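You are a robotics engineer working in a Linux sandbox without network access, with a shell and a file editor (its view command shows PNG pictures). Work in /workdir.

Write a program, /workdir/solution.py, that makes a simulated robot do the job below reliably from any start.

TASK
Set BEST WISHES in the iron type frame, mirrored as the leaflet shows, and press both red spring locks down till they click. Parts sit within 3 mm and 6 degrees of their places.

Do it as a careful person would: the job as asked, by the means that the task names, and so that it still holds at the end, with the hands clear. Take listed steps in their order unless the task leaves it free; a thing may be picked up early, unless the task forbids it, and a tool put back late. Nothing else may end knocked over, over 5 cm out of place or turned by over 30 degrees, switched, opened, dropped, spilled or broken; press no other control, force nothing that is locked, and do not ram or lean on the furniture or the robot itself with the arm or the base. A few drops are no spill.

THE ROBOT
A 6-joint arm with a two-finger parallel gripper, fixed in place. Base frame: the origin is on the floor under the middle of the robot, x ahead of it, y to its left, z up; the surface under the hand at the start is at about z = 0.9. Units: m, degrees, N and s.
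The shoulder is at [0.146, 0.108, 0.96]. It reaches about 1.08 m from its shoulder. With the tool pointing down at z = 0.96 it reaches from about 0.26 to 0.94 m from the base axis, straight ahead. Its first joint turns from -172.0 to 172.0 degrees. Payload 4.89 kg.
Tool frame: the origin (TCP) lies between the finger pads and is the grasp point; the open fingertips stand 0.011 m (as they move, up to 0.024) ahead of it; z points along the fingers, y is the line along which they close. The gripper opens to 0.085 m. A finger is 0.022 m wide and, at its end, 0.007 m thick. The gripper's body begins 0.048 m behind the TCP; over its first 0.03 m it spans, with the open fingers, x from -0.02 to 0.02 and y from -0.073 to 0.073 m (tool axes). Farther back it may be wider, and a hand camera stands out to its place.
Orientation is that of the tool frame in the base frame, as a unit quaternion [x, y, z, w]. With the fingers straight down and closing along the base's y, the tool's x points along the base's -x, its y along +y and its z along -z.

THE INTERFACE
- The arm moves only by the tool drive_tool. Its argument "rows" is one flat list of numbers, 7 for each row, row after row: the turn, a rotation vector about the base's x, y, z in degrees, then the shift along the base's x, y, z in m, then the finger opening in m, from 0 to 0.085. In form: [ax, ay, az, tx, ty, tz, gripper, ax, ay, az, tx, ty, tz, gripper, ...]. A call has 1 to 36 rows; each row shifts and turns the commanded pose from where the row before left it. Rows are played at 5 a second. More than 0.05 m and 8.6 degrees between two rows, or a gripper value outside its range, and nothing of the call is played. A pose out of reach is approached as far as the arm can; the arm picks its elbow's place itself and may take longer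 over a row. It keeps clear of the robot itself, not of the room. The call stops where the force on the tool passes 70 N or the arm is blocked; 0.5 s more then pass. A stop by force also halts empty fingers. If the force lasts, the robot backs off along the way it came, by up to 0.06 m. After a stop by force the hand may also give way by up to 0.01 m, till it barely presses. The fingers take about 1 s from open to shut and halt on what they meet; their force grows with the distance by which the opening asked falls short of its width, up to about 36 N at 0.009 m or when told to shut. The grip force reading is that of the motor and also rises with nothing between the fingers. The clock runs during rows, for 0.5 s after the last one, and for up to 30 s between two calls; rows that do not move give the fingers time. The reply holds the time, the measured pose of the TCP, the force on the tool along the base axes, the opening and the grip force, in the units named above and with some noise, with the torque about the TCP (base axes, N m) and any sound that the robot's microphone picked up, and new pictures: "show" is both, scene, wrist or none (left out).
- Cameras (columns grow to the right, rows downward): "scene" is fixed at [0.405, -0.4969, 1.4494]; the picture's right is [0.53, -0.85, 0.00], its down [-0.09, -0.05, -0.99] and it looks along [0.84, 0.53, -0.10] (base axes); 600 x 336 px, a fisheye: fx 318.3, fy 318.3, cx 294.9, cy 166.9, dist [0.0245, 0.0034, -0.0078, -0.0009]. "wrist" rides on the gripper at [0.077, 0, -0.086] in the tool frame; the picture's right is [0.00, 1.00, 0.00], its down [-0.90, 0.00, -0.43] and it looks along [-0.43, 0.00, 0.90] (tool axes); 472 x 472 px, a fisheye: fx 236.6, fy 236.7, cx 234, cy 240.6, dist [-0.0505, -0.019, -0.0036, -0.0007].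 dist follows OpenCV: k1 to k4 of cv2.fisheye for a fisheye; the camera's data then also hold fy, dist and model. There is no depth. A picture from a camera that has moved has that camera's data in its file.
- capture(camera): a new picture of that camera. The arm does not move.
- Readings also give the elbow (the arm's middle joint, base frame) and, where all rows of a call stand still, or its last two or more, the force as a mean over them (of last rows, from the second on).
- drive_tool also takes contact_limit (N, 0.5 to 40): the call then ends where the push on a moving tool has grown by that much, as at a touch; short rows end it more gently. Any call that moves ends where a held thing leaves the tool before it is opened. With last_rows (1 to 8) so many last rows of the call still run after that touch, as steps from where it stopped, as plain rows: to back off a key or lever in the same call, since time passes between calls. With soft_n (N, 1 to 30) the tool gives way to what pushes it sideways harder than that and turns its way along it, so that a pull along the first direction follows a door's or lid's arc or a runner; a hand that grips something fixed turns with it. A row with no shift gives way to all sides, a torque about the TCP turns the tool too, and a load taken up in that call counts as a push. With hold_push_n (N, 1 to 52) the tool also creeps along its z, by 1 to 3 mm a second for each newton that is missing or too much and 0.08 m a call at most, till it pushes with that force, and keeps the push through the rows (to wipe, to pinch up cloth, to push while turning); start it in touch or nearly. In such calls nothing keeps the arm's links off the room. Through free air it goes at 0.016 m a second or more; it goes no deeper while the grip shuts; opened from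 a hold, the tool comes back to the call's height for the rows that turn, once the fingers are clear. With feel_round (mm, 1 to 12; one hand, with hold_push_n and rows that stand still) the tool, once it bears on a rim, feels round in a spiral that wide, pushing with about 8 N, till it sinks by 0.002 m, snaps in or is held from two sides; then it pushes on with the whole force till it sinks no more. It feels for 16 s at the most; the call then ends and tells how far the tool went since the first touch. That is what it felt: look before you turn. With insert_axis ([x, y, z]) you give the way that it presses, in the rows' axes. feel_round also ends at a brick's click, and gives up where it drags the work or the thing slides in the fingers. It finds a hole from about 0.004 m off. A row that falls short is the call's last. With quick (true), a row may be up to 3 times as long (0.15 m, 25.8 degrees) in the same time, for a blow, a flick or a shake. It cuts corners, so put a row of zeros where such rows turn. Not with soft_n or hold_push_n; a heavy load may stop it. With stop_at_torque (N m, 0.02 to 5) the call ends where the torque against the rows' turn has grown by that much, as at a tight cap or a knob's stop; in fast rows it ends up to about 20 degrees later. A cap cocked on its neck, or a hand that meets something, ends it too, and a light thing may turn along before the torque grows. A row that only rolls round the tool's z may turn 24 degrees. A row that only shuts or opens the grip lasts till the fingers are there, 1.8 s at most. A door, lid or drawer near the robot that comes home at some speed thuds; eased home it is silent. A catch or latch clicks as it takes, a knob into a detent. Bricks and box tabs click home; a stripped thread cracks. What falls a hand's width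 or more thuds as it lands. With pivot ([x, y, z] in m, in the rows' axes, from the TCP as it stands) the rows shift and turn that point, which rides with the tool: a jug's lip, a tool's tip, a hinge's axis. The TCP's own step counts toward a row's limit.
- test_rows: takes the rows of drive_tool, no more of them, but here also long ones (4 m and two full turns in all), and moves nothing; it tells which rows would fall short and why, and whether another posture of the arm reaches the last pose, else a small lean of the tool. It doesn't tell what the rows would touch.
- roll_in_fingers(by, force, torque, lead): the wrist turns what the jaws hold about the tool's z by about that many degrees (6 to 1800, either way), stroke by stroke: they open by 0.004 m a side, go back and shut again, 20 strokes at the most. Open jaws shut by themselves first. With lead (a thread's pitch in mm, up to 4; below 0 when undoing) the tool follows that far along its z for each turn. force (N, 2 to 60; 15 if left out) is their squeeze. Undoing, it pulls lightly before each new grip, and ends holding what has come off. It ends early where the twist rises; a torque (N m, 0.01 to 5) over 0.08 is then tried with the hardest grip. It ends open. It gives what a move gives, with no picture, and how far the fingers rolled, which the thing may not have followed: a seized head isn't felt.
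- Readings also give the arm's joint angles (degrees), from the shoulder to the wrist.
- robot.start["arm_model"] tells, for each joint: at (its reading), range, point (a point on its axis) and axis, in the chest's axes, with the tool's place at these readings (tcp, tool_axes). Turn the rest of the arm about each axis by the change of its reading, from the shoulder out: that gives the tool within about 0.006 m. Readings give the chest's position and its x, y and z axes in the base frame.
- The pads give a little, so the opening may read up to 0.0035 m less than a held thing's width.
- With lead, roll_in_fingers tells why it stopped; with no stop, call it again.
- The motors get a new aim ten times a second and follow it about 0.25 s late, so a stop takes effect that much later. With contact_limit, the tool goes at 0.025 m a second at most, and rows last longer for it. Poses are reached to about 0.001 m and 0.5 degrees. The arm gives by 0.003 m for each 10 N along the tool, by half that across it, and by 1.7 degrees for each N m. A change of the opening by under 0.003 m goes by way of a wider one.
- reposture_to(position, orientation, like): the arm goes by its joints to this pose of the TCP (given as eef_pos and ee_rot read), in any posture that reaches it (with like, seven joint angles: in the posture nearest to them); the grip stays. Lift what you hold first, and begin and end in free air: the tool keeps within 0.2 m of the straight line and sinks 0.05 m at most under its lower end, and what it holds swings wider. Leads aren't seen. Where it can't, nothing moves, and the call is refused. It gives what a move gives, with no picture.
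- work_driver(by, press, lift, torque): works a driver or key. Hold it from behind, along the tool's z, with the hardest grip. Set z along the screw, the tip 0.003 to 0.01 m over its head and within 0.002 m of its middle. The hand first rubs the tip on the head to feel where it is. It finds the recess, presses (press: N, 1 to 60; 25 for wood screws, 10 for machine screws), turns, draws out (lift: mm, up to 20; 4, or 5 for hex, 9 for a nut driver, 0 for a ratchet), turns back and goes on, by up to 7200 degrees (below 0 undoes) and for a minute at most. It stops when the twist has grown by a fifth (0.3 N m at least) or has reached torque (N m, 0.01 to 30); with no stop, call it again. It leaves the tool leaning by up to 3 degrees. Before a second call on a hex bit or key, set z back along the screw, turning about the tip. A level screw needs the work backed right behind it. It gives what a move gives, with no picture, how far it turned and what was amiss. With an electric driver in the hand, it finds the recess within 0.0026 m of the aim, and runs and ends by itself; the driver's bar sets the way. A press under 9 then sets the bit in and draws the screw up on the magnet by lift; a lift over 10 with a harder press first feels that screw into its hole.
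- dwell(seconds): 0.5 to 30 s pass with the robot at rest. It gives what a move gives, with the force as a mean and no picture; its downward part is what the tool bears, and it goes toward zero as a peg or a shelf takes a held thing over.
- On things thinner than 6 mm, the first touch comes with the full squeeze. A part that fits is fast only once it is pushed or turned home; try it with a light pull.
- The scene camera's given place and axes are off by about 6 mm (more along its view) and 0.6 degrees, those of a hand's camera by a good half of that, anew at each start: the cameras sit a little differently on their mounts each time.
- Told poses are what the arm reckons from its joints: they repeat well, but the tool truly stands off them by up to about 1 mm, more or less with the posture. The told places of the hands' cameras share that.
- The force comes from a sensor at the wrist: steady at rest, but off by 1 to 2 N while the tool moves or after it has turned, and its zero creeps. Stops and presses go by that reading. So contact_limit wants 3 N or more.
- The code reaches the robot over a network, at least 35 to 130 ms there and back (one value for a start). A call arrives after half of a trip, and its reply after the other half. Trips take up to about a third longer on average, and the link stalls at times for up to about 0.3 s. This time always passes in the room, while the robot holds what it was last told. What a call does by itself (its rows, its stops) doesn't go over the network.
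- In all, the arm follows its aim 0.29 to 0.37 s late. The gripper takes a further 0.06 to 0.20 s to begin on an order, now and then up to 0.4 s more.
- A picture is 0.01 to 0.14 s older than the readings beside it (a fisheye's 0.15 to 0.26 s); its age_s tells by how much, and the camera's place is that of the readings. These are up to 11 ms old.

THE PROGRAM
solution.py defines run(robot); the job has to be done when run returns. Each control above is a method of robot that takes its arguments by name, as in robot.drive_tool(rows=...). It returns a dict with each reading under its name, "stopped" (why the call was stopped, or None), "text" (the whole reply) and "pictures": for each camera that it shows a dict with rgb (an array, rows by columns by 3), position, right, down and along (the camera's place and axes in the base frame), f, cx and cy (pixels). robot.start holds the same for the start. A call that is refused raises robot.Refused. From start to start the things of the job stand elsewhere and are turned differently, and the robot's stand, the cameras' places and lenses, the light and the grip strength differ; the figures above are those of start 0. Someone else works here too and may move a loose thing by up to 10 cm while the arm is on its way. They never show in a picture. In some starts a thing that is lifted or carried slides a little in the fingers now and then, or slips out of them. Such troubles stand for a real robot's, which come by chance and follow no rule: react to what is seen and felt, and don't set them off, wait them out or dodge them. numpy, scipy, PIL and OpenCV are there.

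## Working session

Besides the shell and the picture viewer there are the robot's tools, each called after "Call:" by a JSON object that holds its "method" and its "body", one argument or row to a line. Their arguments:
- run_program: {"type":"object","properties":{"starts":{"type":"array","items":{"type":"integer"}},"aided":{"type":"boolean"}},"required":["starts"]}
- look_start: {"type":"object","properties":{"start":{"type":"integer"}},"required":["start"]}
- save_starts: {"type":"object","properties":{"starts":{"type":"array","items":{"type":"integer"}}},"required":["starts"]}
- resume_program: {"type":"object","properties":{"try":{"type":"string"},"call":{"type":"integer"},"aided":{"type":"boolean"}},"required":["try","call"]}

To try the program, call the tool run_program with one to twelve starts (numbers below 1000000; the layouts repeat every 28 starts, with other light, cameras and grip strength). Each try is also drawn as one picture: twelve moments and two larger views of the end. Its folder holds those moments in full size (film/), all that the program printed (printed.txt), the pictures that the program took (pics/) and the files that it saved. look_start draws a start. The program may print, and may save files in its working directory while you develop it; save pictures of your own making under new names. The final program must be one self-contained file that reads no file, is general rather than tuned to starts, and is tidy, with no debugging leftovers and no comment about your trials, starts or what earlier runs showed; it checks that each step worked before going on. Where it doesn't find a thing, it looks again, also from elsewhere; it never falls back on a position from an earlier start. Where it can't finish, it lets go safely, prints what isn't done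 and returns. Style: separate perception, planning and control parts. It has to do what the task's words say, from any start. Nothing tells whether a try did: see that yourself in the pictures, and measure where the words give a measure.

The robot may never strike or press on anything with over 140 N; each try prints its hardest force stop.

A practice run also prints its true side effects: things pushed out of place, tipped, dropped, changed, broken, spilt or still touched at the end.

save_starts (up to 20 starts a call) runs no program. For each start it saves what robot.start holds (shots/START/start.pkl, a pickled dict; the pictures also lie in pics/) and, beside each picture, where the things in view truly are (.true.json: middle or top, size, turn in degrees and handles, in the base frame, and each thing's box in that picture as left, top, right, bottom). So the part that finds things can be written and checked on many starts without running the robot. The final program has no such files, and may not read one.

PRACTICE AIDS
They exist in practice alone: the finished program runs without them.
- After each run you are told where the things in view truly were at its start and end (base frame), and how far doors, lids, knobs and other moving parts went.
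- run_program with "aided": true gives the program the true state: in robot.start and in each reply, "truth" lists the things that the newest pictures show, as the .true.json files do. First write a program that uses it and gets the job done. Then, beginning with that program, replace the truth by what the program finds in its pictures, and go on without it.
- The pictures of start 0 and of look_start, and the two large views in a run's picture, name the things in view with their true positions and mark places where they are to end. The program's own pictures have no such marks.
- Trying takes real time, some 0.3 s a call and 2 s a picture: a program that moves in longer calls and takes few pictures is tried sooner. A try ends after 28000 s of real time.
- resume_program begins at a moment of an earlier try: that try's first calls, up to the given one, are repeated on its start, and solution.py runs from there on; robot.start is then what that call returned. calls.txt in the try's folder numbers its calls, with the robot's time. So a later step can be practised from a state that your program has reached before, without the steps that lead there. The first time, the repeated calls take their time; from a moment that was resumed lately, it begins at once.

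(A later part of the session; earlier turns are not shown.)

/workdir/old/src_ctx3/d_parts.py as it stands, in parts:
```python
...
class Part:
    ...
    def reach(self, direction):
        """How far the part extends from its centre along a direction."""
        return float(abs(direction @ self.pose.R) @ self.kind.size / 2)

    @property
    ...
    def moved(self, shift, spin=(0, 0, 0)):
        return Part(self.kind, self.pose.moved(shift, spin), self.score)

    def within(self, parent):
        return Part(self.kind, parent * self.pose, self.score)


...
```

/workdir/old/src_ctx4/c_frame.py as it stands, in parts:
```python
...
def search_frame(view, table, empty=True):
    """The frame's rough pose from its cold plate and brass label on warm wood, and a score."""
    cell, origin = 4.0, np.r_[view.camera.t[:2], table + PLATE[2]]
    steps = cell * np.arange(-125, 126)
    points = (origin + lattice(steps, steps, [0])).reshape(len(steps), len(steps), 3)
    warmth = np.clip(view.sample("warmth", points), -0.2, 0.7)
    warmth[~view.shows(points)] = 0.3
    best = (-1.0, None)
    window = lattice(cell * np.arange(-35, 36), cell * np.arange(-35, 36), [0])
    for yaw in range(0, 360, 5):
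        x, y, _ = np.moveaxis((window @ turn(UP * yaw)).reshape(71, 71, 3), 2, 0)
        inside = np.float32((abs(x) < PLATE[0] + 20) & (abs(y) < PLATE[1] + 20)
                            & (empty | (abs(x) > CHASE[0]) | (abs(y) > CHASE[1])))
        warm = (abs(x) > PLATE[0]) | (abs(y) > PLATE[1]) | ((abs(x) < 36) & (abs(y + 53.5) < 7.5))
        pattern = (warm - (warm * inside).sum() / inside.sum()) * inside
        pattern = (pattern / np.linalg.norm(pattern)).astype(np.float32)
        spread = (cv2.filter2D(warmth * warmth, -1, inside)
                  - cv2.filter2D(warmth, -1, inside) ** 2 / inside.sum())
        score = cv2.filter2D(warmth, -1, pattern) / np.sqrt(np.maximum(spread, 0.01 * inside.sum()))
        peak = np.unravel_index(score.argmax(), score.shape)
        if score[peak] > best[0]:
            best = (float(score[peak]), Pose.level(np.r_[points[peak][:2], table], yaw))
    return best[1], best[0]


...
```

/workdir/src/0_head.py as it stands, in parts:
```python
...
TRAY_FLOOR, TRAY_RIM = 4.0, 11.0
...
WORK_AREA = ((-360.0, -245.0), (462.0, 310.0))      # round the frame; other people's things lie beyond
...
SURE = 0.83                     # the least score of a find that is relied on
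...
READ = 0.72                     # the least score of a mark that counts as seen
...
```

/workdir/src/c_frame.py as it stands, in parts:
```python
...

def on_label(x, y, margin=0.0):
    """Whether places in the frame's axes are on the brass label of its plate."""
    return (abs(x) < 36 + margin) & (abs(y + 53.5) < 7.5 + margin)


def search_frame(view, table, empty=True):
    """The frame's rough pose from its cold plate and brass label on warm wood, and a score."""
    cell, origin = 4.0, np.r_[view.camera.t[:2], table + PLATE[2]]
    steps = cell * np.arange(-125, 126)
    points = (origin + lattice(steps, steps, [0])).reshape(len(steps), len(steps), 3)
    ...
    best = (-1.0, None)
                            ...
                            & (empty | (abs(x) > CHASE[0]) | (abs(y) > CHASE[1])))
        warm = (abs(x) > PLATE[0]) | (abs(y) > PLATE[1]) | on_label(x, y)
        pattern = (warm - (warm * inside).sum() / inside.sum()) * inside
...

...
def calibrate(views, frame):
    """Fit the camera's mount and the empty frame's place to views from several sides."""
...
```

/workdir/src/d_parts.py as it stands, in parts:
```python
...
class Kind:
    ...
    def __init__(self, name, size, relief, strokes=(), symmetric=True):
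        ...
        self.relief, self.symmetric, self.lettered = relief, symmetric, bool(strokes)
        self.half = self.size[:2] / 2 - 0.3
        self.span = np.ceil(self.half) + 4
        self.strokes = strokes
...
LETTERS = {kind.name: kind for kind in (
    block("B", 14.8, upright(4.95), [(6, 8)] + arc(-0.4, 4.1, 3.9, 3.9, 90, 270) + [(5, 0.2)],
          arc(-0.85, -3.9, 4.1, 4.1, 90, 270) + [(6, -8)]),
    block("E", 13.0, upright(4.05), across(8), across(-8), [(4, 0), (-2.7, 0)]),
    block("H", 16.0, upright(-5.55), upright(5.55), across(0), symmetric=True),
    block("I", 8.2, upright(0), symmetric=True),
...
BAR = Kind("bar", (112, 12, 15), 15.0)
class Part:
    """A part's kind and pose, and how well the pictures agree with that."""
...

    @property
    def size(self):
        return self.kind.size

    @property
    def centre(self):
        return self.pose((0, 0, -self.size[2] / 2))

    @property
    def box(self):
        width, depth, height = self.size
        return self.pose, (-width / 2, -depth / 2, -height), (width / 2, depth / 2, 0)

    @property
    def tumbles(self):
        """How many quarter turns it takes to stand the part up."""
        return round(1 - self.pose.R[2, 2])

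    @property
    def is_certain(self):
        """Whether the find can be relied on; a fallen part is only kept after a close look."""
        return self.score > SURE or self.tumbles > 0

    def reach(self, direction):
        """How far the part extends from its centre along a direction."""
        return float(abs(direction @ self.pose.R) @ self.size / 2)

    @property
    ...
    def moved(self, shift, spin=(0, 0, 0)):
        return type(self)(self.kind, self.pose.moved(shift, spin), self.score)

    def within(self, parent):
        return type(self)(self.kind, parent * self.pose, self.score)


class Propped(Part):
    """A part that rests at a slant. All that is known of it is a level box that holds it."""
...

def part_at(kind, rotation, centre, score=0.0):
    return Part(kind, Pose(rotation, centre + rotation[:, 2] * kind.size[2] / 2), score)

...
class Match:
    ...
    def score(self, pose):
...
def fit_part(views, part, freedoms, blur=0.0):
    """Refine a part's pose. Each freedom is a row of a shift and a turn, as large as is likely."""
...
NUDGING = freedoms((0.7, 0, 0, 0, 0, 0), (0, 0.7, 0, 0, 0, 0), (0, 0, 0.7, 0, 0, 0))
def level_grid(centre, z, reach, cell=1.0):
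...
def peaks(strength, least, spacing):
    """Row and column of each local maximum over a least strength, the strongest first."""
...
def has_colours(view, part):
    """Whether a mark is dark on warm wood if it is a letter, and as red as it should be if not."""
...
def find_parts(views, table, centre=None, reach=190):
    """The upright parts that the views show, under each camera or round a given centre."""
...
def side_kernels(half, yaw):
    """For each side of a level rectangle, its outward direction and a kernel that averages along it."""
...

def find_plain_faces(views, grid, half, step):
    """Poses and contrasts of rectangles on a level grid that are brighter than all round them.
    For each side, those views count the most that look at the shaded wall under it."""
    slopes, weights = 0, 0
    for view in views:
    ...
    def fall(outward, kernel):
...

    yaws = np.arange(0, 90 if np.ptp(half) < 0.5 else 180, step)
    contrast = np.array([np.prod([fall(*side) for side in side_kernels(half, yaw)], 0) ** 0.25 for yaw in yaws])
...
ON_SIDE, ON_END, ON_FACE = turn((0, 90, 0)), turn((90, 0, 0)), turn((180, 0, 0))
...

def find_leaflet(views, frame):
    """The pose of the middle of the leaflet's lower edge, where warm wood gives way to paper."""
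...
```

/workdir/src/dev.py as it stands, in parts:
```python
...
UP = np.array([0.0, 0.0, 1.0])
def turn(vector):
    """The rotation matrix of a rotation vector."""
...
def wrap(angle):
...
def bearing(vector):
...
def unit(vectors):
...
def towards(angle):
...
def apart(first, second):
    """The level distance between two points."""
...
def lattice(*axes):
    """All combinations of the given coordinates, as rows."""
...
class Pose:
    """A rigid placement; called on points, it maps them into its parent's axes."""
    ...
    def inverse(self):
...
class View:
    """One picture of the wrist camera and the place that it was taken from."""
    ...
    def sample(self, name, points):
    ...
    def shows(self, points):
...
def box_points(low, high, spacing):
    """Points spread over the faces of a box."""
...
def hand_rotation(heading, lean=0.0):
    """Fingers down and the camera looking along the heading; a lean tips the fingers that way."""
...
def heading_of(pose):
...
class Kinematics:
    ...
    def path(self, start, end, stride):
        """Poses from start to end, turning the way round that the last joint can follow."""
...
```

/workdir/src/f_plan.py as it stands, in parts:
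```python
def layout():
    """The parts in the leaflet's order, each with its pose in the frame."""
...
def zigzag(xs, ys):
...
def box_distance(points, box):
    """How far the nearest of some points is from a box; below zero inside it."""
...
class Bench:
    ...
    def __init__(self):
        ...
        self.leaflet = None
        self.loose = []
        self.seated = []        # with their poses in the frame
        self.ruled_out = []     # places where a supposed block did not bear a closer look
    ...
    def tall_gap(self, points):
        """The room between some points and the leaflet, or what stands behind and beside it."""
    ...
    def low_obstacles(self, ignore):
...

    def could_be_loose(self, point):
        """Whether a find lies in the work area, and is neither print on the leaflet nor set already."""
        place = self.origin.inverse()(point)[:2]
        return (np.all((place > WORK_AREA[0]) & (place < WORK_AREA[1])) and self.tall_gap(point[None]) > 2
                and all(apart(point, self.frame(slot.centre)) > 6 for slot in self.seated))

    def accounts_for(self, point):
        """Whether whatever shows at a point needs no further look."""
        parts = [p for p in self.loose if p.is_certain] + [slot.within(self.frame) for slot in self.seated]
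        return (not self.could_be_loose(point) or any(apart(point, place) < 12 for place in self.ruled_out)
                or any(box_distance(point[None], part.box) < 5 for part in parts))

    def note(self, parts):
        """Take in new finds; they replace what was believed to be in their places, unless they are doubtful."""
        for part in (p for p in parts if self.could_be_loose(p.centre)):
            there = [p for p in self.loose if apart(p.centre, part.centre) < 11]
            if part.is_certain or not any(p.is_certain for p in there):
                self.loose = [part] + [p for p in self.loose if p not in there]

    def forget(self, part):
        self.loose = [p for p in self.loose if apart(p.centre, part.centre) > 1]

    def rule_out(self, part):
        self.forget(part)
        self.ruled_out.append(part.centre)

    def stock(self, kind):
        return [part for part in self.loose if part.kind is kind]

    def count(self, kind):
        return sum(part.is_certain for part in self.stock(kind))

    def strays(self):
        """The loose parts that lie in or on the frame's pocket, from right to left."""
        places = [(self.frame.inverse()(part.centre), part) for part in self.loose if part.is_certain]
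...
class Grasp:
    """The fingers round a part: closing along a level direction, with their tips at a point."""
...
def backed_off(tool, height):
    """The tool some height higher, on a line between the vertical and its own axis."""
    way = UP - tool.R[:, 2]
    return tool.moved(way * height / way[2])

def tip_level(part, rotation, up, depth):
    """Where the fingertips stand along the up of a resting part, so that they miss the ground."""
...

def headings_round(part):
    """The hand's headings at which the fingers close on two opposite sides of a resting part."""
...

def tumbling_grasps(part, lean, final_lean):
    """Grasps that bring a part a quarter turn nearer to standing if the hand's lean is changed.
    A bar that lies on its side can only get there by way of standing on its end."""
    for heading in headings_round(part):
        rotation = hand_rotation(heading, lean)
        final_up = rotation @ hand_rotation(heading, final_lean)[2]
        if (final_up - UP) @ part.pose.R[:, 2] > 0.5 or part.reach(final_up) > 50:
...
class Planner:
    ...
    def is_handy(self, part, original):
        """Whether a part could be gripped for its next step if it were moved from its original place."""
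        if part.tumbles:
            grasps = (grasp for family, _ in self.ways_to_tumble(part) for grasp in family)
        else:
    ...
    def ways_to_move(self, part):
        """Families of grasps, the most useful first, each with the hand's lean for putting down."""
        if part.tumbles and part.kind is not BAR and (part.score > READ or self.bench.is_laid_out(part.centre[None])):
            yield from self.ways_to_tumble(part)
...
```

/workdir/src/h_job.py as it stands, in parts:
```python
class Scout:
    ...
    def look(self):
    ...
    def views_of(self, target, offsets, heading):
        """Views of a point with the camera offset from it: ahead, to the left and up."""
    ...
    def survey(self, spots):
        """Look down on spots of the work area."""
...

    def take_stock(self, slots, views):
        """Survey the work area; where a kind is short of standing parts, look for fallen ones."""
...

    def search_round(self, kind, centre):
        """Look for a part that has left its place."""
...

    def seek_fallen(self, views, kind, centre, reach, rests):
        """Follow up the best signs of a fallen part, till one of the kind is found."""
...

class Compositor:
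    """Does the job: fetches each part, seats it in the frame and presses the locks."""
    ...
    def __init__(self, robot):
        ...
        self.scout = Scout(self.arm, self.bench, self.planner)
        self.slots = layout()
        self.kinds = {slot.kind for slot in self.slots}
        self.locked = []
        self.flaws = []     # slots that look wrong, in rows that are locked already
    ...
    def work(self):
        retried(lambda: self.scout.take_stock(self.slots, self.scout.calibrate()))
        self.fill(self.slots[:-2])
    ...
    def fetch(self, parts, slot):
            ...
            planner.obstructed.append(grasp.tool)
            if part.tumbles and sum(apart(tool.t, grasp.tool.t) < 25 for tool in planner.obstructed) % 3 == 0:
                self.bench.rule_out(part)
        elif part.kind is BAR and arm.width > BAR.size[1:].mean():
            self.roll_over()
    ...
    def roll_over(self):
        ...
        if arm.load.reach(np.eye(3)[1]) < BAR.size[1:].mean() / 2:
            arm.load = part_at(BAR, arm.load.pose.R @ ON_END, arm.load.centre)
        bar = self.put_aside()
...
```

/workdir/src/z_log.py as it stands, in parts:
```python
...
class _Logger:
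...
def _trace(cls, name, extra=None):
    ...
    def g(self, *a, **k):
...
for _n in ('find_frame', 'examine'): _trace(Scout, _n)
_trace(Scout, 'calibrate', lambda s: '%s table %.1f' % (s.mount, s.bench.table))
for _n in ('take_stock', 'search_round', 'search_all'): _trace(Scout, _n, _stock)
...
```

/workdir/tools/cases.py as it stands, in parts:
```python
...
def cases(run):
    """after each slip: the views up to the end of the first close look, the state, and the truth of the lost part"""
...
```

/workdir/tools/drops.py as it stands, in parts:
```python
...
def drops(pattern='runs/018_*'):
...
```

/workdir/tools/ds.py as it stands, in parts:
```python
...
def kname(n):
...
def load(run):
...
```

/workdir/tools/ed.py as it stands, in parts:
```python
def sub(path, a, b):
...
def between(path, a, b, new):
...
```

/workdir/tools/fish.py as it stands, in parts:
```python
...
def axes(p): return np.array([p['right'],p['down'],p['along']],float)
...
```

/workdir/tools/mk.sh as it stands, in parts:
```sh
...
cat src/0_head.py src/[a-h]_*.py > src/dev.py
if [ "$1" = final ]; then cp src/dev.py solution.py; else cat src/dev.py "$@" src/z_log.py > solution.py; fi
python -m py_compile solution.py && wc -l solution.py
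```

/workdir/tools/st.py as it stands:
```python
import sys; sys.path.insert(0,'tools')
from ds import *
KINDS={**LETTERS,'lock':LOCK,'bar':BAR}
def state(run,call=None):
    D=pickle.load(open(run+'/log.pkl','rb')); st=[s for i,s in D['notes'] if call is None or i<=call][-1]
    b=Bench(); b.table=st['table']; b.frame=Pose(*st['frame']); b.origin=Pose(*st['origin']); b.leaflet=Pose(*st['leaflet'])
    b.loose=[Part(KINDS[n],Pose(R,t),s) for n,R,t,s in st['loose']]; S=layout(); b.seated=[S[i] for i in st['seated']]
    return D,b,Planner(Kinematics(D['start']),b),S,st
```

```bash
cd /workdir && cp -r src old/src_ctx5a && cat > /tmp/e9.py <<'E'
import sys; sys.path.insert(0,'/workdir/tools')
from ed import *
# ---- parts
between('d_parts.py','class Propped(Part):','def part_at(','')
between('d_parts.py','''    @property
    def size(self):''','''    def reach(self''','''    @property
    def centre(self):
        return self.pose((0, 0, -self.kind.size[2] / 2))

    @property
    def box(self):
        width, depth, height = self.kind.size
        return self.pose, (-width / 2, -depth / 2, -height), (width / 2, depth / 2, 0)

    @property
    def is_slanted(self):
        return abs(self.pose.R[2]).max() < 0.994

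    @property
    def tumbles(self):
        """How many turns it takes to stand the part up."""
        return 3 if self.is_slanted else round(1 - self.pose.R[2, 2])

    @property
    def is_certain(self):
        """Whether the find can be relied on; a fallen part is only kept after a close look."""
        return self.score > SURE or self.tumbles > 0

''')
sub('d_parts.py','@ self.size / 2)\n','@ self.kind.size / 2)\n')
sub('d_parts.py','return type(self)(self.kind, self.pose.moved','return Part(self.kind, self.pose.moved')
sub('d_parts.py','return type(self)(self.kind, parent','return Part(self.kind, parent')
sub('d_parts.py','''        self.half = self.size[:2] / 2 - 0.3
''','''        self.body = self.size - UP * relief * self.lettered
        self.half = self.size[:2] / 2 - 0.3
''')
sub('d_parts.py','''def part_at(kind, rotation, centre, score=0.0):
    return Part(kind, Pose(rotation, centre + rotation[:, 2] * kind.size[2] / 2), score)''','''def part_at(kind, rotation, middle, score=0.0):
    """A part with the middle of its body at a point."""
    return Part(kind, Pose(rotation, middle + rotation[:, 2] * (kind.size[2] - kind.body[2] / 2)), score)''')
between('d_parts.py','def find_plain_faces(','    slopes, weights = 0, 0','''def find_plain_faces(views, grid, half):
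    """Middles and contrasts of rectangles on a level grid that are brighter than all round them.

    For each side, those views count the most that look at the shaded wall under it."""
''')
between('d_parts.py','    yaws = np.arange(0, 90 if','def find_leaflet','''    yaws = np.arange(0, 90 if np.ptp(half) < 0.6 else 180, 7.5)
    contrast = np.max([np.prod([fall(*side) for side in side_kernels(half, yaw)], 0) ** 0.25 for yaw in yaws], 0)
    return [(grid[i, j], contrast[i, j]) for i, j in peaks(contrast, 0.05, 15)]


def is_plain_wood(views, point):
    points = point + lattice((-3, 0, 3), (-3, 0, 3), [0])
    seeing = [view for view in views if view.shows(points).all()]
    warmth = [view.sample("warmth", points).min() for view in seeing]
    redness = [view.sample("redness", points).mean() - view.wood_redness for view in seeing]
    return len(seeing) > 1 and np.median(warmth) > 0.08 and np.median(redness) < 0.12


def find_lying_blocks(views, kind, table, centre, reach):
    """Places where a block of a kind's size may lie with plain wood on top, each with its strength."""
    found = []
    for axis, floor in itertools.product((0, 1), (0, TRAY_FLOOR)):
        grid = level_grid(centre, table + floor + kind.body[axis], reach)
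        found += [(top - UP * kind.body[axis] / 2, contrast)
                  for top, contrast in find_plain_faces(views, grid, np.delete(kind.body, axis) / 2)
                  if is_plain_wood(views, top)]
    return found


def find_marks(views, kind, table, centre, reach):
    """Places where the views agree on some ink, or on red, each with its strength."""
    layers = np.array([level_grid(centre, table + z, reach, 2) for z in range(3, 28, 4)])
    total, weight = 0, 0.1
    for view in views:
        trust = view.shows(layers) * unit(view.camera.t - layers)[..., 2] ** 3
        total, weight = total + trust * view.sample("stain" if kind.lettered else "blush", layers), weight + trust
    strength = total / weight
    blobs, count = ndimage.label(strength > (0.18 if kind.lettered else 0.09))
    return [(np.average(layers[blobs == k], 0, strength[blobs == k] ** 4), strength[blobs == k].max())
            for k in range(1, count + 1)]


CORNERS = lattice((-1, 1), (-1, 1), (-1, 1))
NORMALS = np.r_[np.eye(3), -np.eye(3)]
EDGES = np.argwhere(np.triu(CORNERS @ CORNERS.T == 1))
FACES = np.array([np.flatnonzero(CORNERS @ normal > 0) for normal in NORMALS])
BORDERS = np.float32([[set(edge) <= set(face) for edge in EDGES] for face in FACES])
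OVER_FACE = np.float32([np.kron((1 - u, u), (1 - v, v)) for u, v in lattice(*[(0.22, 0.5, 0.78)] * 2)])
QUARTER_TURNS = np.round(Rotation.create_group("O").as_matrix())


class Patch:
    """A view's edges, by direction and at three degrees of blur, on a plane that faces the camera."""

    CELL = 0.5

    def __init__(self, view, kind, centre):
        self.half, self.eye, self.reach = kind.body / 2, view.camera.t, round(kind.size.max() / 2) + 34
        self.range, sight = np.linalg.norm(centre - self.eye), unit(centre - self.eye)
        side = unit(np.cross(sight, (1, 0.01, 0)))
        self.axes = np.float32([side, np.cross(sight, side), sight])
        grid = centre + level_grid((0, 0), 0, self.reach, self.CELL) @ self.axes
        hidden = cv2.erode(np.float32(view.shows(grid)), np.ones((7, 7))) < 0.5
        light, warmth, redness = (view.sample(name, grid) for name in ("light", "warmth", "redness"))
        slopes = np.array([np.gradient(cv2.GaussianBlur(shade, (0, 0), 1.2), self.CELL)
                           for shade in (np.log(np.maximum(light, 4)), 1.5 * warmth, 2 * redness)])
        along = np.array([np.linalg.norm(np.tensordot(towards(angle)[:2], slopes, (0, 1)), axis=0)
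                          for angle in range(0, 180, 15)], np.float32)
        edges = np.maximum(np.roll(along, 6, 0) - 1.5 * along, 0)
        edges = np.where(hidden, 0.2, edges / (edges + 0.05))
        self.edges = [np.array([cv2.GaussianBlur(cv2.dilate(e, np.ones((size, size))), (0, 0), size / 2)
                                for e in edges]) for size in (5, 3, 1)]
        plain = 0.08 / (cv2.GaussianBlur(np.linalg.norm(slopes, axis=(0, 1)), (0, 0), 1.5) + 0.08)
        if kind.lettered:
            plain *= np.clip((warmth - 0.1) / 0.15, 0, 1) * np.clip((view.wood_redness + 0.16 - redness) / 0.06, 0, 1)
        self.plain = np.where(hidden, 0.4, plain)

    def compare(self, rotations, middles, sharpness):
        """For many boxes: how strong each edge is, how much of it shows, and the like for plain faces."""
        corners = np.float32(middles[:, None] + CORNERS * self.half @ rotations.transpose(0, 2, 1) - self.eye)
        local = corners @ self.axes.T
        cells = np.clip((local[..., :2] * self.range / local[..., 2:] + self.reach) / self.CELL + 0.5,
                        0, len(self.plain) - 0.01)
        eyes = np.einsum("nij,ni->nj", rotations, self.eye - middles)
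        facing = np.maximum(eyes @ NORMALS.T - np.tile(self.half, 2), 0) / self.range
        starts, runs = cells[:, EDGES[:, 0]], cells[:, EDGES[:, 1]] - cells[:, EDGES[:, 0]]
        angles = np.round(np.arctan2(runs[..., 1], runs[..., 0]) * 12 / np.pi).astype(int) % 12
        steps = np.float32(np.linspace(0.12, 0.88, 3 + 2 * sharpness))[:, None]
        rows, columns = np.moveaxis((starts[:, :, None] + steps * runs[:, :, None]).astype(int), -1, 0)
        edges = self.edges[sharpness][angles[..., None], rows, columns].mean(-1)
        faces = self.plain[tuple(np.moveaxis((OVER_FACE @ cells[:, FACES]).astype(int), -1, 0))].mean(-1)
        return edges, np.minimum(4 * facing @ BORDERS, 1) * np.linalg.norm(runs, axis=-1), faces, facing


def box_scores(patches, rotations, middles, sharpness):
    """How well boxes are borne out by edges, and by plain wood on all faces but the letter's."""
    edges, lengths, faces, facing = map(np.array, zip(*(p.compare(rotations, middles, sharpness) for p in patches)))
    shown, plain = facing.sum(0) + 1e-6, (faces * facing).sum(0)
    others = np.arange(6) != np.where(shown > 0.3, plain / shown, 9).argmin(1)[:, None]
    return ((edges * lengths).sum((0, 2)) / lengths.sum((0, 2))
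            + np.minimum((plain * others).sum(1) / (shown * others).sum(1), 0.55) / 2)


def ground_heights(boxes, grid):
    """The heights of the tops of some level boxes over a level grid."""
    heights = grid[..., 2].copy()
    for pose, low, high in boxes:
        places = pose.inverse()(grid)[..., :2]
        under = np.all((places > np.add(low[:2], 1.5)) & (places < np.subtract(high[:2], 1.5)), -1)
        heights[under] = np.maximum(heights[under], pose((0, 0, high[2]))[2])
    return heights


def fit_box(views, kind, centre, table, ground):
    """The pose, at any slant, in which a part's body best fits the views round a point, and its score.

    Many poses that rest on the ground are tried at random, and the best are varied in ever finer steps."""
    near = sorted((view for view in views if view.shows(centre + 8 * CORNERS).mean() > 0.7
                   and not view.screened(view.camera.t, centre)), key=lambda v: np.linalg.norm(v.camera.t - centre))
    if len(near) < 2:
        return Pose(position=centre), 0.0
    patches, chance = [Patch(view, kind, centre) for view in near[:6]], np.random.default_rng(0)
    grid, skin = level_grid(centre, table, 100), box_points(-kind.body / 2, kind.body / 2, 12)
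    heights = ground_heights(ground, grid)

    def gaps():
        points = middles[:, None] + skin @ rotations.transpose(0, 2, 1)
        cells = np.clip(points[..., :2] - grid[0, 0, :2] + 0.5, 0, len(grid) - 1).astype(int)
        return (points[..., 2] - heights[cells[..., 0], cells[..., 1]]).min(1)

    count = round(2600 * kind.size.max())
    rotations = Rotation.from_quat(chance.normal(size=(count, 4))).as_matrix()
    middles = np.c_[chance.normal(centre[:2], 9, (count, 2)),
                    chance.uniform(table + 3, heights[80:121, 80:121].max() + 24, count)]
    resting = abs(gaps() - 4) < 8
    rotations, middles = rotations[resting], middles[resting]
    scores = box_scores(patches, rotations, middles, 0)
    for kept, variants, step, sharpness in ((400, 20, 1.3, 0), (200, 25, 1.0, 0), (100, 30, 0.7, 1), (40, 50, 0.5, 1),
                                            (20, 60, 0.3, 2), (8, 100, 0.18, 2), (3, 150, 0.09, 2)):
        parents = np.repeat(np.argsort(-scores)[:kept], variants)
        changes = chance.normal(0, step, (len(parents), 6))
        changes[::variants] = 0
        rotations = rotations[parents] @ Rotation.from_rotvec(changes[:, 3:] / np.maximum(
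            np.roll(kind.body, 1), np.roll(kind.body, 2)) * 2).as_matrix()
        middles = middles[parents] + changes[:, :3]
        scores = box_scores(patches, rotations, middles, sharpness) + 0.03 * np.minimum(gaps() + 3 - sharpness, 0)
        best = scores.reshape(-1, variants).argmax(1) + np.arange(0, len(scores), variants)
        rotations, middles, scores = rotations[best], middles[best], scores[best]
    return Pose(rotations[scores.argmax()], middles[scores.argmax()]), float(scores.max())


def identify(views, box, kind, others=()):
    """The part that fills a box fitted for a kind, as its mark shows it to lie; else with its mark the lowest."""
    upmost = box.R[:, abs(box.R[2]).argmax()]
    lean = np.cross(upmost * np.sign(upmost[2]), UP)
    rotation = turn(np.degrees(lean)) @ box.R if np.linalg.norm(lean) < 0.1 else box.R
    guesses = [part_at(other, rotation @ quarter, box.t) for other in {kind, *others} for quarter in QUARTER_TURNS
               if other.lettered == kind.lettered and abs(abs(quarter) @ other.body - kind.body).max() < 1.7]
    for guess in guesses:
        fit = fit_part(views, fit_part(views, guess, NUDGING, blur=1), NUDGING)
        if np.linalg.norm(fit.centre - guess.centre) < 3 and any(has_colours(view, fit) for view in views):
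            guess.score = fit.score
    unread = min((g for g in guesses if g.kind is kind), key=lambda g: g.pose.R[2, 2])
    return max((g for g in guesses if g.score > READ), key=lambda g: g.evidence, default=unread)


def find_fallen(views, kind, frame, centre, reach, ground, known):
    """Boxes that may hold a fallen part of a kind, away from known places; the likeliest first."""
    table, leads = frame.t[2], []
    for finder in (find_lying_blocks, find_marks)[not kind.lettered:]:
        places = []
        for place, _ in sorted(finder(views, kind, table, centre, reach), key=lambda pair: -pair[1]):
            places += [place] * (not known(place) and all(apart(place, other) > 10 for other in places))
        leads += places[:8]
    leads += [place for place in frame(lattice(range(-75, 76, 30), range(-45, 46, 30), [32]))
              if apart(place, centre) < reach and kind is not BAR]
    fits = sorted((fit_box(views, kind, lead, table, ground) for lead in leads), key=lambda fit: -fit[1])
    return [box for box, score in fits if score > 0.55
            and (kind.lettered or identify(views, box, kind).score > READ)]


''')
# ---- bench
between('f_plan.py','    def could_be_loose(self','    def forget(self','''    def could_be_loose(self, point):
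        """Whether a find lies in the work area, and is neither print on the leaflet nor set already."""
        place = self.origin.inverse()(point)[:2]
        return (np.all((place > WORK_AREA[0]) & (place < WORK_AREA[1])) and self.tall_gap(point[None]) > 2
                and not any(np.all(abs(self.frame.inverse()(point) - slot.centre) < (6, 6, 12)) for slot in self.seated))

    def accounts_for(self, point):
        """Whether whatever shows at a point needs no further look."""
        return (not self.could_be_loose(point) or any(apart(point, place) < 8 for place in self.ruled_out)
                or any(box_distance(point[None], part.box) < 3 for part in self.loose if part.is_certain))

    def ground(self):
        """The boxes that a fallen part could rest on."""
        doubtful = [part.pose for part in self.loose if part.tumbles or not part.is_certain]
        return [box for box in self.low_obstacles(None) if box[0] not in doubtful]

    def lacks(self, kind):
        """How many parts of a kind are not accounted for; of each spare letter there is one."""
        return (max(1, sum(slot.kind is kind for slot in self.slots))
                - sum(slot.kind is kind for slot in self.seated) - sum(part.is_certain for part in self.stock(kind)))

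    def at(self, point):
        return next((part for part in self.loose if apart(part.centre, point) < 11), None)

    def note(self, parts):
        """Take in new finds; they replace what was believed to be in their places, unless they are doubtful."""
        for part in (p for p in parts if self.could_be_loose(p.centre)):
            there = [p for p in self.loose if apart(p.centre, part.centre) < 11]
            if self.lacks(part.kind) < 1 and not any(p.kind is part.kind and p.is_certain for p in there):
                part.score = min(part.score, SURE)
            if part.is_certain or not any(p.is_certain for p in there):
                self.loose = [part] + [p for p in self.loose if p not in there]

''')
between('f_plan.py','    def count(self, kind):','    def strays','')
sub('f_plan.py','''        self.loose = []
''','''        self.slots = layout()
        self.loose = []
''')
sub('f_plan.py','''    way = UP - tool.R[:, 2]
''','''    way = tool.R[:, 0] * tool.R[2, 0] + tool.R[:, 2] * (tool.R[2, 2] - 1)
''')
between('f_plan.py','def headings_round(part):','def tumbling_grasps','''def closing_axes(part, steepest):
    """The directions, up to some slope, along which the fingers can close on a part's faces."""
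    return [side * axis for axis, size in zip(part.pose.R.T, part.kind.size) for side in (1, -1)
            if abs(axis[2]) < np.sin(np.radians(steepest)) and size < 60]


def lifting_grasps(part, lean, skew=0):
    """Grasps that are only good for carrying; with a skew they hold a block by two of its edges."""
    skews, offsets = ({0}, (0, -22, 22, -44, 44)) if part.kind is BAR else ({skew, -skew}, (0, -6, 6))
    for axis, twist, offset, depth in itertools.product(
            closing_axes(part, 50), skews, offsets, (14, 10, 7) if part.is_slanted else [10]):
        along = towards(bearing(axis) - 90 + twist)
        rotation = turn(along * np.degrees(np.arcsin(axis[2]))) @ hand_rotation(bearing(along), lean)
        up = np.cross(along, rotation[:, 1])
        yield Grasp(part, rotation, along * (offset + 5 * np.tan(np.radians(lean))) + tip_level(part, rotation, up, depth))


''')
sub('f_plan.py','''    for heading in headings_round(part):
        rotation = hand_rotation(heading, lean)
        final_up''','''    for heading in (bearing(axis) - 90 for axis in closing_axes(part, 10)):
        rotation = hand_rotation(heading, lean)
        final_up''')
sub('f_plan.py','''        if part.tumbles and part.kind is not BAR and (''','''        if part.tumbles in (1, 2) and part.kind is not BAR and (''')
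sub('f_plan.py','''        if part.tumbles:
            grasps = (grasp for family''','''        if part.is_slanted:
            grasps = lifting_grasps(part, 0)
        elif part.tumbles:
            grasps = (grasp for family''')
# ---- scout
between('h_job.py','    def take_stock(self','    def search_round','''    def take_stock(self, views):
        """Survey the work area; where a kind is short of standing parts, look for fallen ones."""
        bench = self.bench
        views = views + self.survey(zigzag((-240, -70, 110, 290), (-165, -65, 35, 125)))
        bench.leaflet = find_leaflet(views, bench.origin)
        views += self.survey(((-310, 200), (-280, 240), (290, 240), (350, 200)))
        bench.note(find_parts(views, bench.table))
        self.settle_doubts(bench.loose)
        for kind in dict.fromkeys(slot.kind for slot in bench.slots):
            for _ in range(bench.lacks(kind)):
                self.seek_fallen(views, kind, bench.origin.t, 480)

    def settle_doubts(self, parts):
        for part in [part for part in parts if not part.is_certain]:
            if part in self.bench.loose:
                self.examine(part, heading_of(self.arm.pose))

    def search(self, views, kind, centre, reach):
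        """Find one more part of a kind in some views, standing if possible."""
        bench, lacking = self.bench, self.bench.lacks(kind)
        finds = find_parts(views, bench.table, *((centre, reach) if reach < 200 else ()))
        bench.note(part for part in finds if part.is_certain or part.kind is kind)
        self.settle_doubts(bench.stock(kind))
        if bench.lacks(kind) >= max(lacking, 1):
            self.seek_fallen(views, kind, centre, reach)

''')
between('h_job.py','    def seek_fallen(self','class Compositor','''    def seek_fallen(self, views, kind, centre, reach):
        """Follow up the best signs of a fallen part, till one of the kind is found."""
        bench = self.bench
        boxes = find_fallen(views, kind, bench.frame, centre, reach, bench.ground(), bench.accounts_for)
        for box in itertools.islice((box for box in boxes if not bench.accounts_for(box.t)), 3):
            part = self.examine(identify([], box, kind), heading_of(self.arm.pose))
            if part and part.kind is kind:
                return

    def examine(self, part, heading):
        """Look closely at a part and its neighbours; gives what is found in its place."""
        bench = self.bench
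        self.arm.opening = 60
        views = self.views_of(part.centre, ((-35, 30, 175), (-77, 0, 145)), heading)
        bench.forget(part)
        bench.note(find_parts(views, bench.table, part.centre, 60))
        found = bench.at(part.centre)
        if part.tumbles or found and not (part.is_certain and found.is_certain):
            return self.examine_all_round(part if part.tumbles else found, views)
        return found

    def examine_all_round(self, lead, views):
        """Look at a part from four more sides, to make sure of it and to see how it lies."""
        bench, standing = self.bench, self.bench.at(lead.centre)
        self.arm.opening = 85
        swing, side = self.arm.kinematics.swing(lead.centre), lead.pose.R[:, abs(lead.pose.R[2]).argmin()]
        for heading in sorted(bearing(side) + np.arange(0, 360, 90), key=lambda h: wrap(h - swing)):
            views = views + self.views_of(lead.centre, [(-125, 0, 130)], heading)
        bench.forget(standing or lead)
        box, fit = fit_box(views, lead.kind, lead.centre, bench.table, bench.ground())
        part = identify(views, box, lead.kind, [kind for kind in LETTERS.values() if bench.lacks(kind) > 0])
        is_read = part.score > READ and fit > 0.6
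        if standing and (standing.is_certain and not (is_read and part.tumbles) or is_read and not part.tumbles):
            part = standing
        elif not (is_read or fit > 0.68 and part.kind.lettered) or not bench.could_be_loose(part.centre):
            bench.rule_out(lead)
            return None
        bench.note([part])
        return part


''')
sub('h_job.py','self.slots = layout()','self.slots = self.bench.slots')
sub('h_job.py','take_stock(self.slots, self.scout.calibrate())','take_stock(self.scout.calibrate())')
sub('h_job.py','arm.load = part_at(BAR, arm.load.pose.R @ ON_END, arm.load.centre)','arm.load = part_at(BAR, arm.load.pose.R @ turn((90, 0, 0)), arm.load.centre)')
sub('h_job.py','''            if part.tumbles and sum(apart(tool.t, grasp.tool.t) < 25 for tool in planner.obstructed) % 3 == 0:
                self.bench.rule_out(part)
''','''            part.score = min(part.score, SURE)
''')
sub('c_frame.py','''def on_label(x, y, margin=0.0):
    """Whether places in the frame's axes are on the brass label of its plate."""
    return (abs(x) < 36 + margin) & (abs(y + 53.5) < 7.5 + margin)


''','')
sub('c_frame.py','on_label(x, y)','((abs(x) < 36) & (abs(y + 53.5) < 7.5))')
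sub('z_log.py',"_trace(Scout, 'calibrate'","""_fb = fit_box; _FITS = []
def fit_box(*a):
    r = _fb(*a); _FITS.append(r[1]); return r
_trace(Scout, 'examine_all_round', lambda s, *a: 'fit %.2f' % _FITS[-1])
_trace(Scout, 'calibrate'""")
E
python /tmp/e9.py && sed -i 's/; S=layout(); b.seated/; S=b.slots; b.seated/' tools/st.py && tools/mk.sh && cat > tools/fall.py <<'E'
import os; os.environ['OMP_NUM_THREADS']=os.environ['OPENBLAS_NUM_THREADS']='1'
import sys; sys.path.insert(0,'tools')
from cases import *
from drops import drops
import multiprocessing as mp
cv2.setNumThreads(1)
def samples(runs):
    for run in runs:
        if run=='018':
            for d in drops():
                if d['tilt']>3: yield d['run']+':%d'%d['call'],d['kind'],d['c'],d['tilt'],d['b'],d['far'][:5],d['near'][-6:]
            continue
        for c,t,caps in cases(run):
            if (t.get('tilt') or 0)<3: continue
            D,b,pl,S,st=state(run,c+3); V=[View(r,st['mount'],b.screens) for r in caps]
            yield run[5:]+':%d'%c,KINDS[kname(t['name'])],1000*np.array(t['centre']),t.get('tilt'),b,V[:5],V[5:11]
def one(i):
    name,K,c0,tilt,b,far,near=SAMPLES[i]; t=time.time(); rng=np.random.default_rng(i)
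    boxes=find_fallen(far,K,b.frame,c0+rng.normal(0,15,3),170,b.ground(),b.accounts_for); t1=time.time()-t
    boxes=[x for x in boxes if not b.accounts_for(x.t)]
    rank=next((k for k,x in enumerate(boxes) if np.linalg.norm(x.t-c0)<8),None)
    s='%s %s tilt %s rank %s/%d %.0fs'%(name,K.name,tilt,rank,len(boxes),t1)
    if len(near)>=4:
        box,fit=fit_box(near,K,boxes[rank].t if rank is not None else c0,b.table,b.ground()); p=identify(near,box,K,[k for k in LETTERS.values() if b.lacks(k)>0])
        s+=' | fit %.2f %s read %.2f tilt %.0f err %s'%(fit,p.kind.name,p.score,np.degrees(np.arccos(np.clip(p.pose.R[2,2],-1,1))),(p.centre-c0).round(1))
    return s
if __name__=='__main__':
    SAMPLES=list(samples(sys.argv[1:]))
    with mp.Pool(2) as P:
        for l in P.imap(one,range(len(SAMPLES))): print(l,flush=True)
E
timeout 570 python tools/fall.py runs/026_* runs/017_start12 018
```

```text
1962 solution.py
026_start2:141 E tilt 90 rank 0/18 50s | fit 0.98 E read 0.86 tilt 90 err [ 0.10 -0.30  0.50]
026_start7:71 bar tilt 7 rank 0/1 8s | fit 1.14 bar read 0.93 tilt 180 err [-1.60  0.10  2.90]
026_start7:138 T tilt 52 rank 0/22 43s | fit 0.92 T read 0.90 tilt 51 err [0.40 0.20 0.30]
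026_start8:177 * tilt 180 rank 0/1 9s | fit 0.88 * read 0.00 tilt 180 err [-0.70 -0.60  0.50]
026_start8:366 S tilt 53 rank 0/26 46s | fit 0.93 S read 0.00 tilt 142 err [ 0.20 -0.40 -0.90]
026_start9:73 bar tilt 7 rank 0/1 14s | fit 1.15 bar read 0.93 tilt 174 err [0.20 0.30 0.80]
026_start9:141 T tilt 58 rank 0/27 49s | fit 1.02 T read 0.00 tilt 148 err [-0.20 -0.50 -0.50]
026_start9:238 S tilt 68 rank 0/28 53s | fit 0.99 S read 0.80 tilt 64 err [-0.50  0.70  1.00]
017_start12:126 S tilt 90 rank 0/8 15s
017_start12:437 S tilt 180 rank 0/8 22s | fit 0.79 S read 0.00 tilt 180 err [ 0.20 -0.60  0.70]
start16:77 bar tilt 89.0 rank 0/1 6s | fit 1.05 bar read 0.89 tilt 90 err [ 0.60 -0.60  0.40]
start16:108 lock tilt 90.0 rank 0/2 12s | fit 0.89 lock read 0.91 tilt 90 err [-0.10 -0.50 -0.20]
start16:139 lock tilt 90.0 rank 0/1 27s | fit 0.90 lock read 0.88 tilt 90 err [ 0.40 -0.40 -0.50]
start16:170 W tilt 90.0 rank 0/3 11s | fit 0.86 W read 0.90 tilt 90 err [-0.00  0.00  0.50]
start16:202 I tilt 44.0 rank 0/17 26s | fit 0.87 I read 0.80 tilt 48 err [-0.60 -1.10 -0.20]
start16:233 S tilt 90.0 rank 0/5 10s | fit 0.91 S read 0.85 tilt 90 err [-0.60  0.10  1.10]
start16:266 * tilt 90.0 rank 0/11 25s | fit 0.89 * read 0.85 tilt 90 err [-1.30  0.00  1.40]
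start16:297 E tilt 90.0 rank 0/20 35s | fit 0.50 E read 0.00 tilt 100 err [ 1.20  2.40 12.20]
start16:329 E tilt 90.0 rank 0/18 31s | fit 0.88 E read 0.95 tilt 90 err [-0.40 -0.40  0.40]
start16:360 O tilt 90.0 rank 0/9 24s | fit 0.88 O read 0.00 tilt 90 err [0.90 0.20 1.00]
```

```bash
cd /workdir && python - <<'E'
import re
s=open('tools/fall.py').read()
s=s.replace("    s='%s %s tilt %s rank %s/%d %.0fs'%(name,K.name,tilt,rank,len(boxes),t1)",
"    tr=[f for x,f in FITS if np.linalg.norm(x.t-c0)<5]; fa=[f for x,f in FITS if np.linalg.norm(x.t-c0)>14 and not b.accounts_for(x.t)]\n    s='%s %s tilt %s rank %s/%d true %.2f false %.2f %.0fs'%(name,K.name,tilt,rank,len(boxes),max(tr,default=0),max(fa,default=0),t1)")
s=s.replace("def one(i):\n","import dev; FITS=[]; _f=dev.fit_box\ndef _g(*a):\n    r=_f(*a); FITS.append(r); return r\ndev.fit_box=_g\ndef one(i):\n    FITS.clear()\n")
s=s.replace("range(len(SAMPLES))","range(int(os.environ.get('FROM',0)),len(SAMPLES))")
open('tools/fall.py','w').write(s)
E
FROM=7 timeout 560 python tools/fall.py 018; python - <<'E'
import sys; sys.path.insert(0,'tools')
from drops import *
for d in drops('runs/018_start16'):
    if d['call']==297: print(d['b'].origin.inverse()(d['c']),len(d['near']),[round(apart(v.camera.t,d['c'])) for v in d['near']],[(p.kind.name,round(apart(p.centre,d['c']))) for p in d['b'].loose if apart(p.centre,d['c'])<40])
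E
```

```text
start16:297 E tilt 90.0 rank 0/16 true 0.92 false 0.78 32s | fit 0.53 E read 0.00 tilt 138 err [ 26.00 -18.10  10.30]
start16:329 E tilt 90.0 rank 0/20 true 0.89 false 0.75 25s | fit 0.88 E read 0.95 tilt 90 err [-0.40 -0.50  0.40]
start16:360 O tilt 90.0 rank 0/10 true 0.92 false 0.65 22s | fit 0.88 O read 0.00 tilt 90 err [ 1.60 -0.60  1.10]
start17:81 bar tilt 90.0 rank 0/1 true 1.02 false 0.00 6s | fit 1.08 bar read 0.86 tilt 90 err [-0.60 -0.70 -0.60]
start17:112 W tilt 68.0 rank 0/8 true 0.94 false 0.58 11s | fit 0.92 W read 0.96 tilt 69 err [-0.60  0.10 -0.30]
start17:143 lock tilt 90.0 rank 0/2 true 0.85 false 0.63 8s | fit 0.88 lock read 0.93 tilt 90 err [-0.30 -0.20 -0.70]
start17:175 lock tilt 90.0 rank 0/1 true 0.83 false 0.64 11s | fit 0.90 lock read 0.94 tilt 90 err [-0.70 -0.30 -0.50]
start17:206 I tilt 90.0 rank 0/13 true 0.97 false 0.68 15s | fit 0.95 I read 0.73 tilt 90 err [-1.20  0.50 -0.20]
start17:237 S tilt 90.0 rank 0/21 true 0.92 false 0.80 23s | fit 0.98 S read 0.88 tilt 90 err [-0.00 -1.10 -0.30]
start17:268 H tilt 90.0 rank 0/13 true 0.85 false 0.62 23s | fit 0.88 H read 0.93 tilt 90 err [-0.70  0.60 -0.40]
start17:299 B tilt 90.0 rank 0/10 true 0.97 false 0.63 16s | fit 0.93 B read 0.85 tilt 90 err [-0.40 -0.20 -0.50]
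start19:85 lock tilt 90.0 rank 0/1 true 0.84 false 0.67 8s | fit 0.90 lock read 0.92 tilt 90 err [0.10 0.30 0.00]
start19:117 W tilt 90.0 rank 0/5 true 0.94 false 0.61 8s | fit 0.91 W read 0.96 tilt 90 err [ 0.40 -0.10  0.80]
start19:148 lock tilt 66.0 rank 0/2 true 0.79 false 0.71 25s | fit 0.90 lock read 0.92 tilt 68 err [0.30 0.50 1.10]
start19:179 I tilt 90.0 rank 0/6 true 0.92 false 0.69 8s | fit 0.93 I read 0.95 tilt 90 err [-0.20  0.40  1.00]
start19:210 L tilt 90.0 rank 0/14 true 0.97 false 0.66 21s | fit 0.96 L read 0.95 tilt 90 err [0.10 0.40 0.50]
start19:242 * tilt 90.0 rank 0/10 true 0.88 false 0.65 16s | fit 0.91 * read 0.76 tilt 90 err [-0.20  1.10  0.90]
start19:273 O tilt 90.0 rank 0/4 true 0.86 false 0.56 9s | fit 0.91 O read 0.94 tilt 90 err [ 0.10 -0.00  0.00]
start19:304 T tilt 90.0 rank 0/10 true 0.97 false 0.64 18s | fit 0.98 T read 0.87 tilt 90 err [-0.00  0.90  0.60]
start19:336 B tilt 90.0 rank 0/12 true 0.99 false 0.74 16s | fit 1.02 B read 0.73 tilt 90 err [-0.00 -0.40  0.60]
[  78.00 -107.70    6.10] 6 [45, 76, 123, 125, 122, 124] []
```

```bash
cd /workdir && wc -l src/*.py && ls tools runs | head -100 && cat tools/mk.sh
```

```text
    31 src/0_head.py
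    69 src/a_geometry.py
   137 src/b_view.py
    93 src/c_frame.py
    65 src/core0.py
   565 src/d_parts.py
  1878 src/dev.py
    84 src/e_kinematics.py
   356 src/f_plan.py
    99 src/g_arm.py
   444 src/h_job.py
    30 src/x_collect.py
    35 src/x_drop.py
   103 src/x_exp.py
   114 src/x_exp2.py
     2 src/x_plan.py
    22 src/x_roll.py
    84 src/z_log.py
  4211 total
runs:
002_start1
003_start18
004_start18
005_start0
005_start1
005_start12
005_start6
006_start18
007_start2
008_start0
008_start1
008_start10
008_start11
008_start13
008_start14
008_start3
008_start4
008_start5
008_start7
008_start8
008_start9
009_start8
010_start8
011_start8
012_start8
013_start0
014_start0
014_start1
014_start5
015_start1
015_start4
015_start5
016_start1
016_start5
017_start12
017_start15
017_start5
017_start6
018_start16
018_start17
018_start19
019_start18
020_start18
021_start16
021_start18
022_start16
022_start19
023_start16
023_start18
024_start16
025_start0
025_start16
025_start17
025_start19
025_start3
025_start4
026_start2
026_start7
026_start8
026_start9

tools:
base.py
both.sh
boxfit.py
boxneg.py
bundle.py
cal.py
calls.py
cases.py
cover.py
crops.py
drops.py
ds.py
ed.py
fall.py
ff.py
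fish.py
gl.py
gl2.py
gl3.py
inhand.py
layouts.pkl
leaf.py
mk.sh
mont.py
offs.py
pics.py
plan.py
st.py
steps.py
surv.py
t1.py
t10.py
t11.py
t12.py
t13.py
t14.py
t2.py
#!/bin/bash
# mk.sh [final | extra parts] : build solution.py
cd /workdir
cat src/0_head.py src/[a-h]_*.py > src/dev.py
if [ "$1" = final ]; then cp src/dev.py solution.py; else cat src/dev.py "$@" src/z_log.py > solution.py; fi
python -m py_compile solution.py && wc -l solution.py
```

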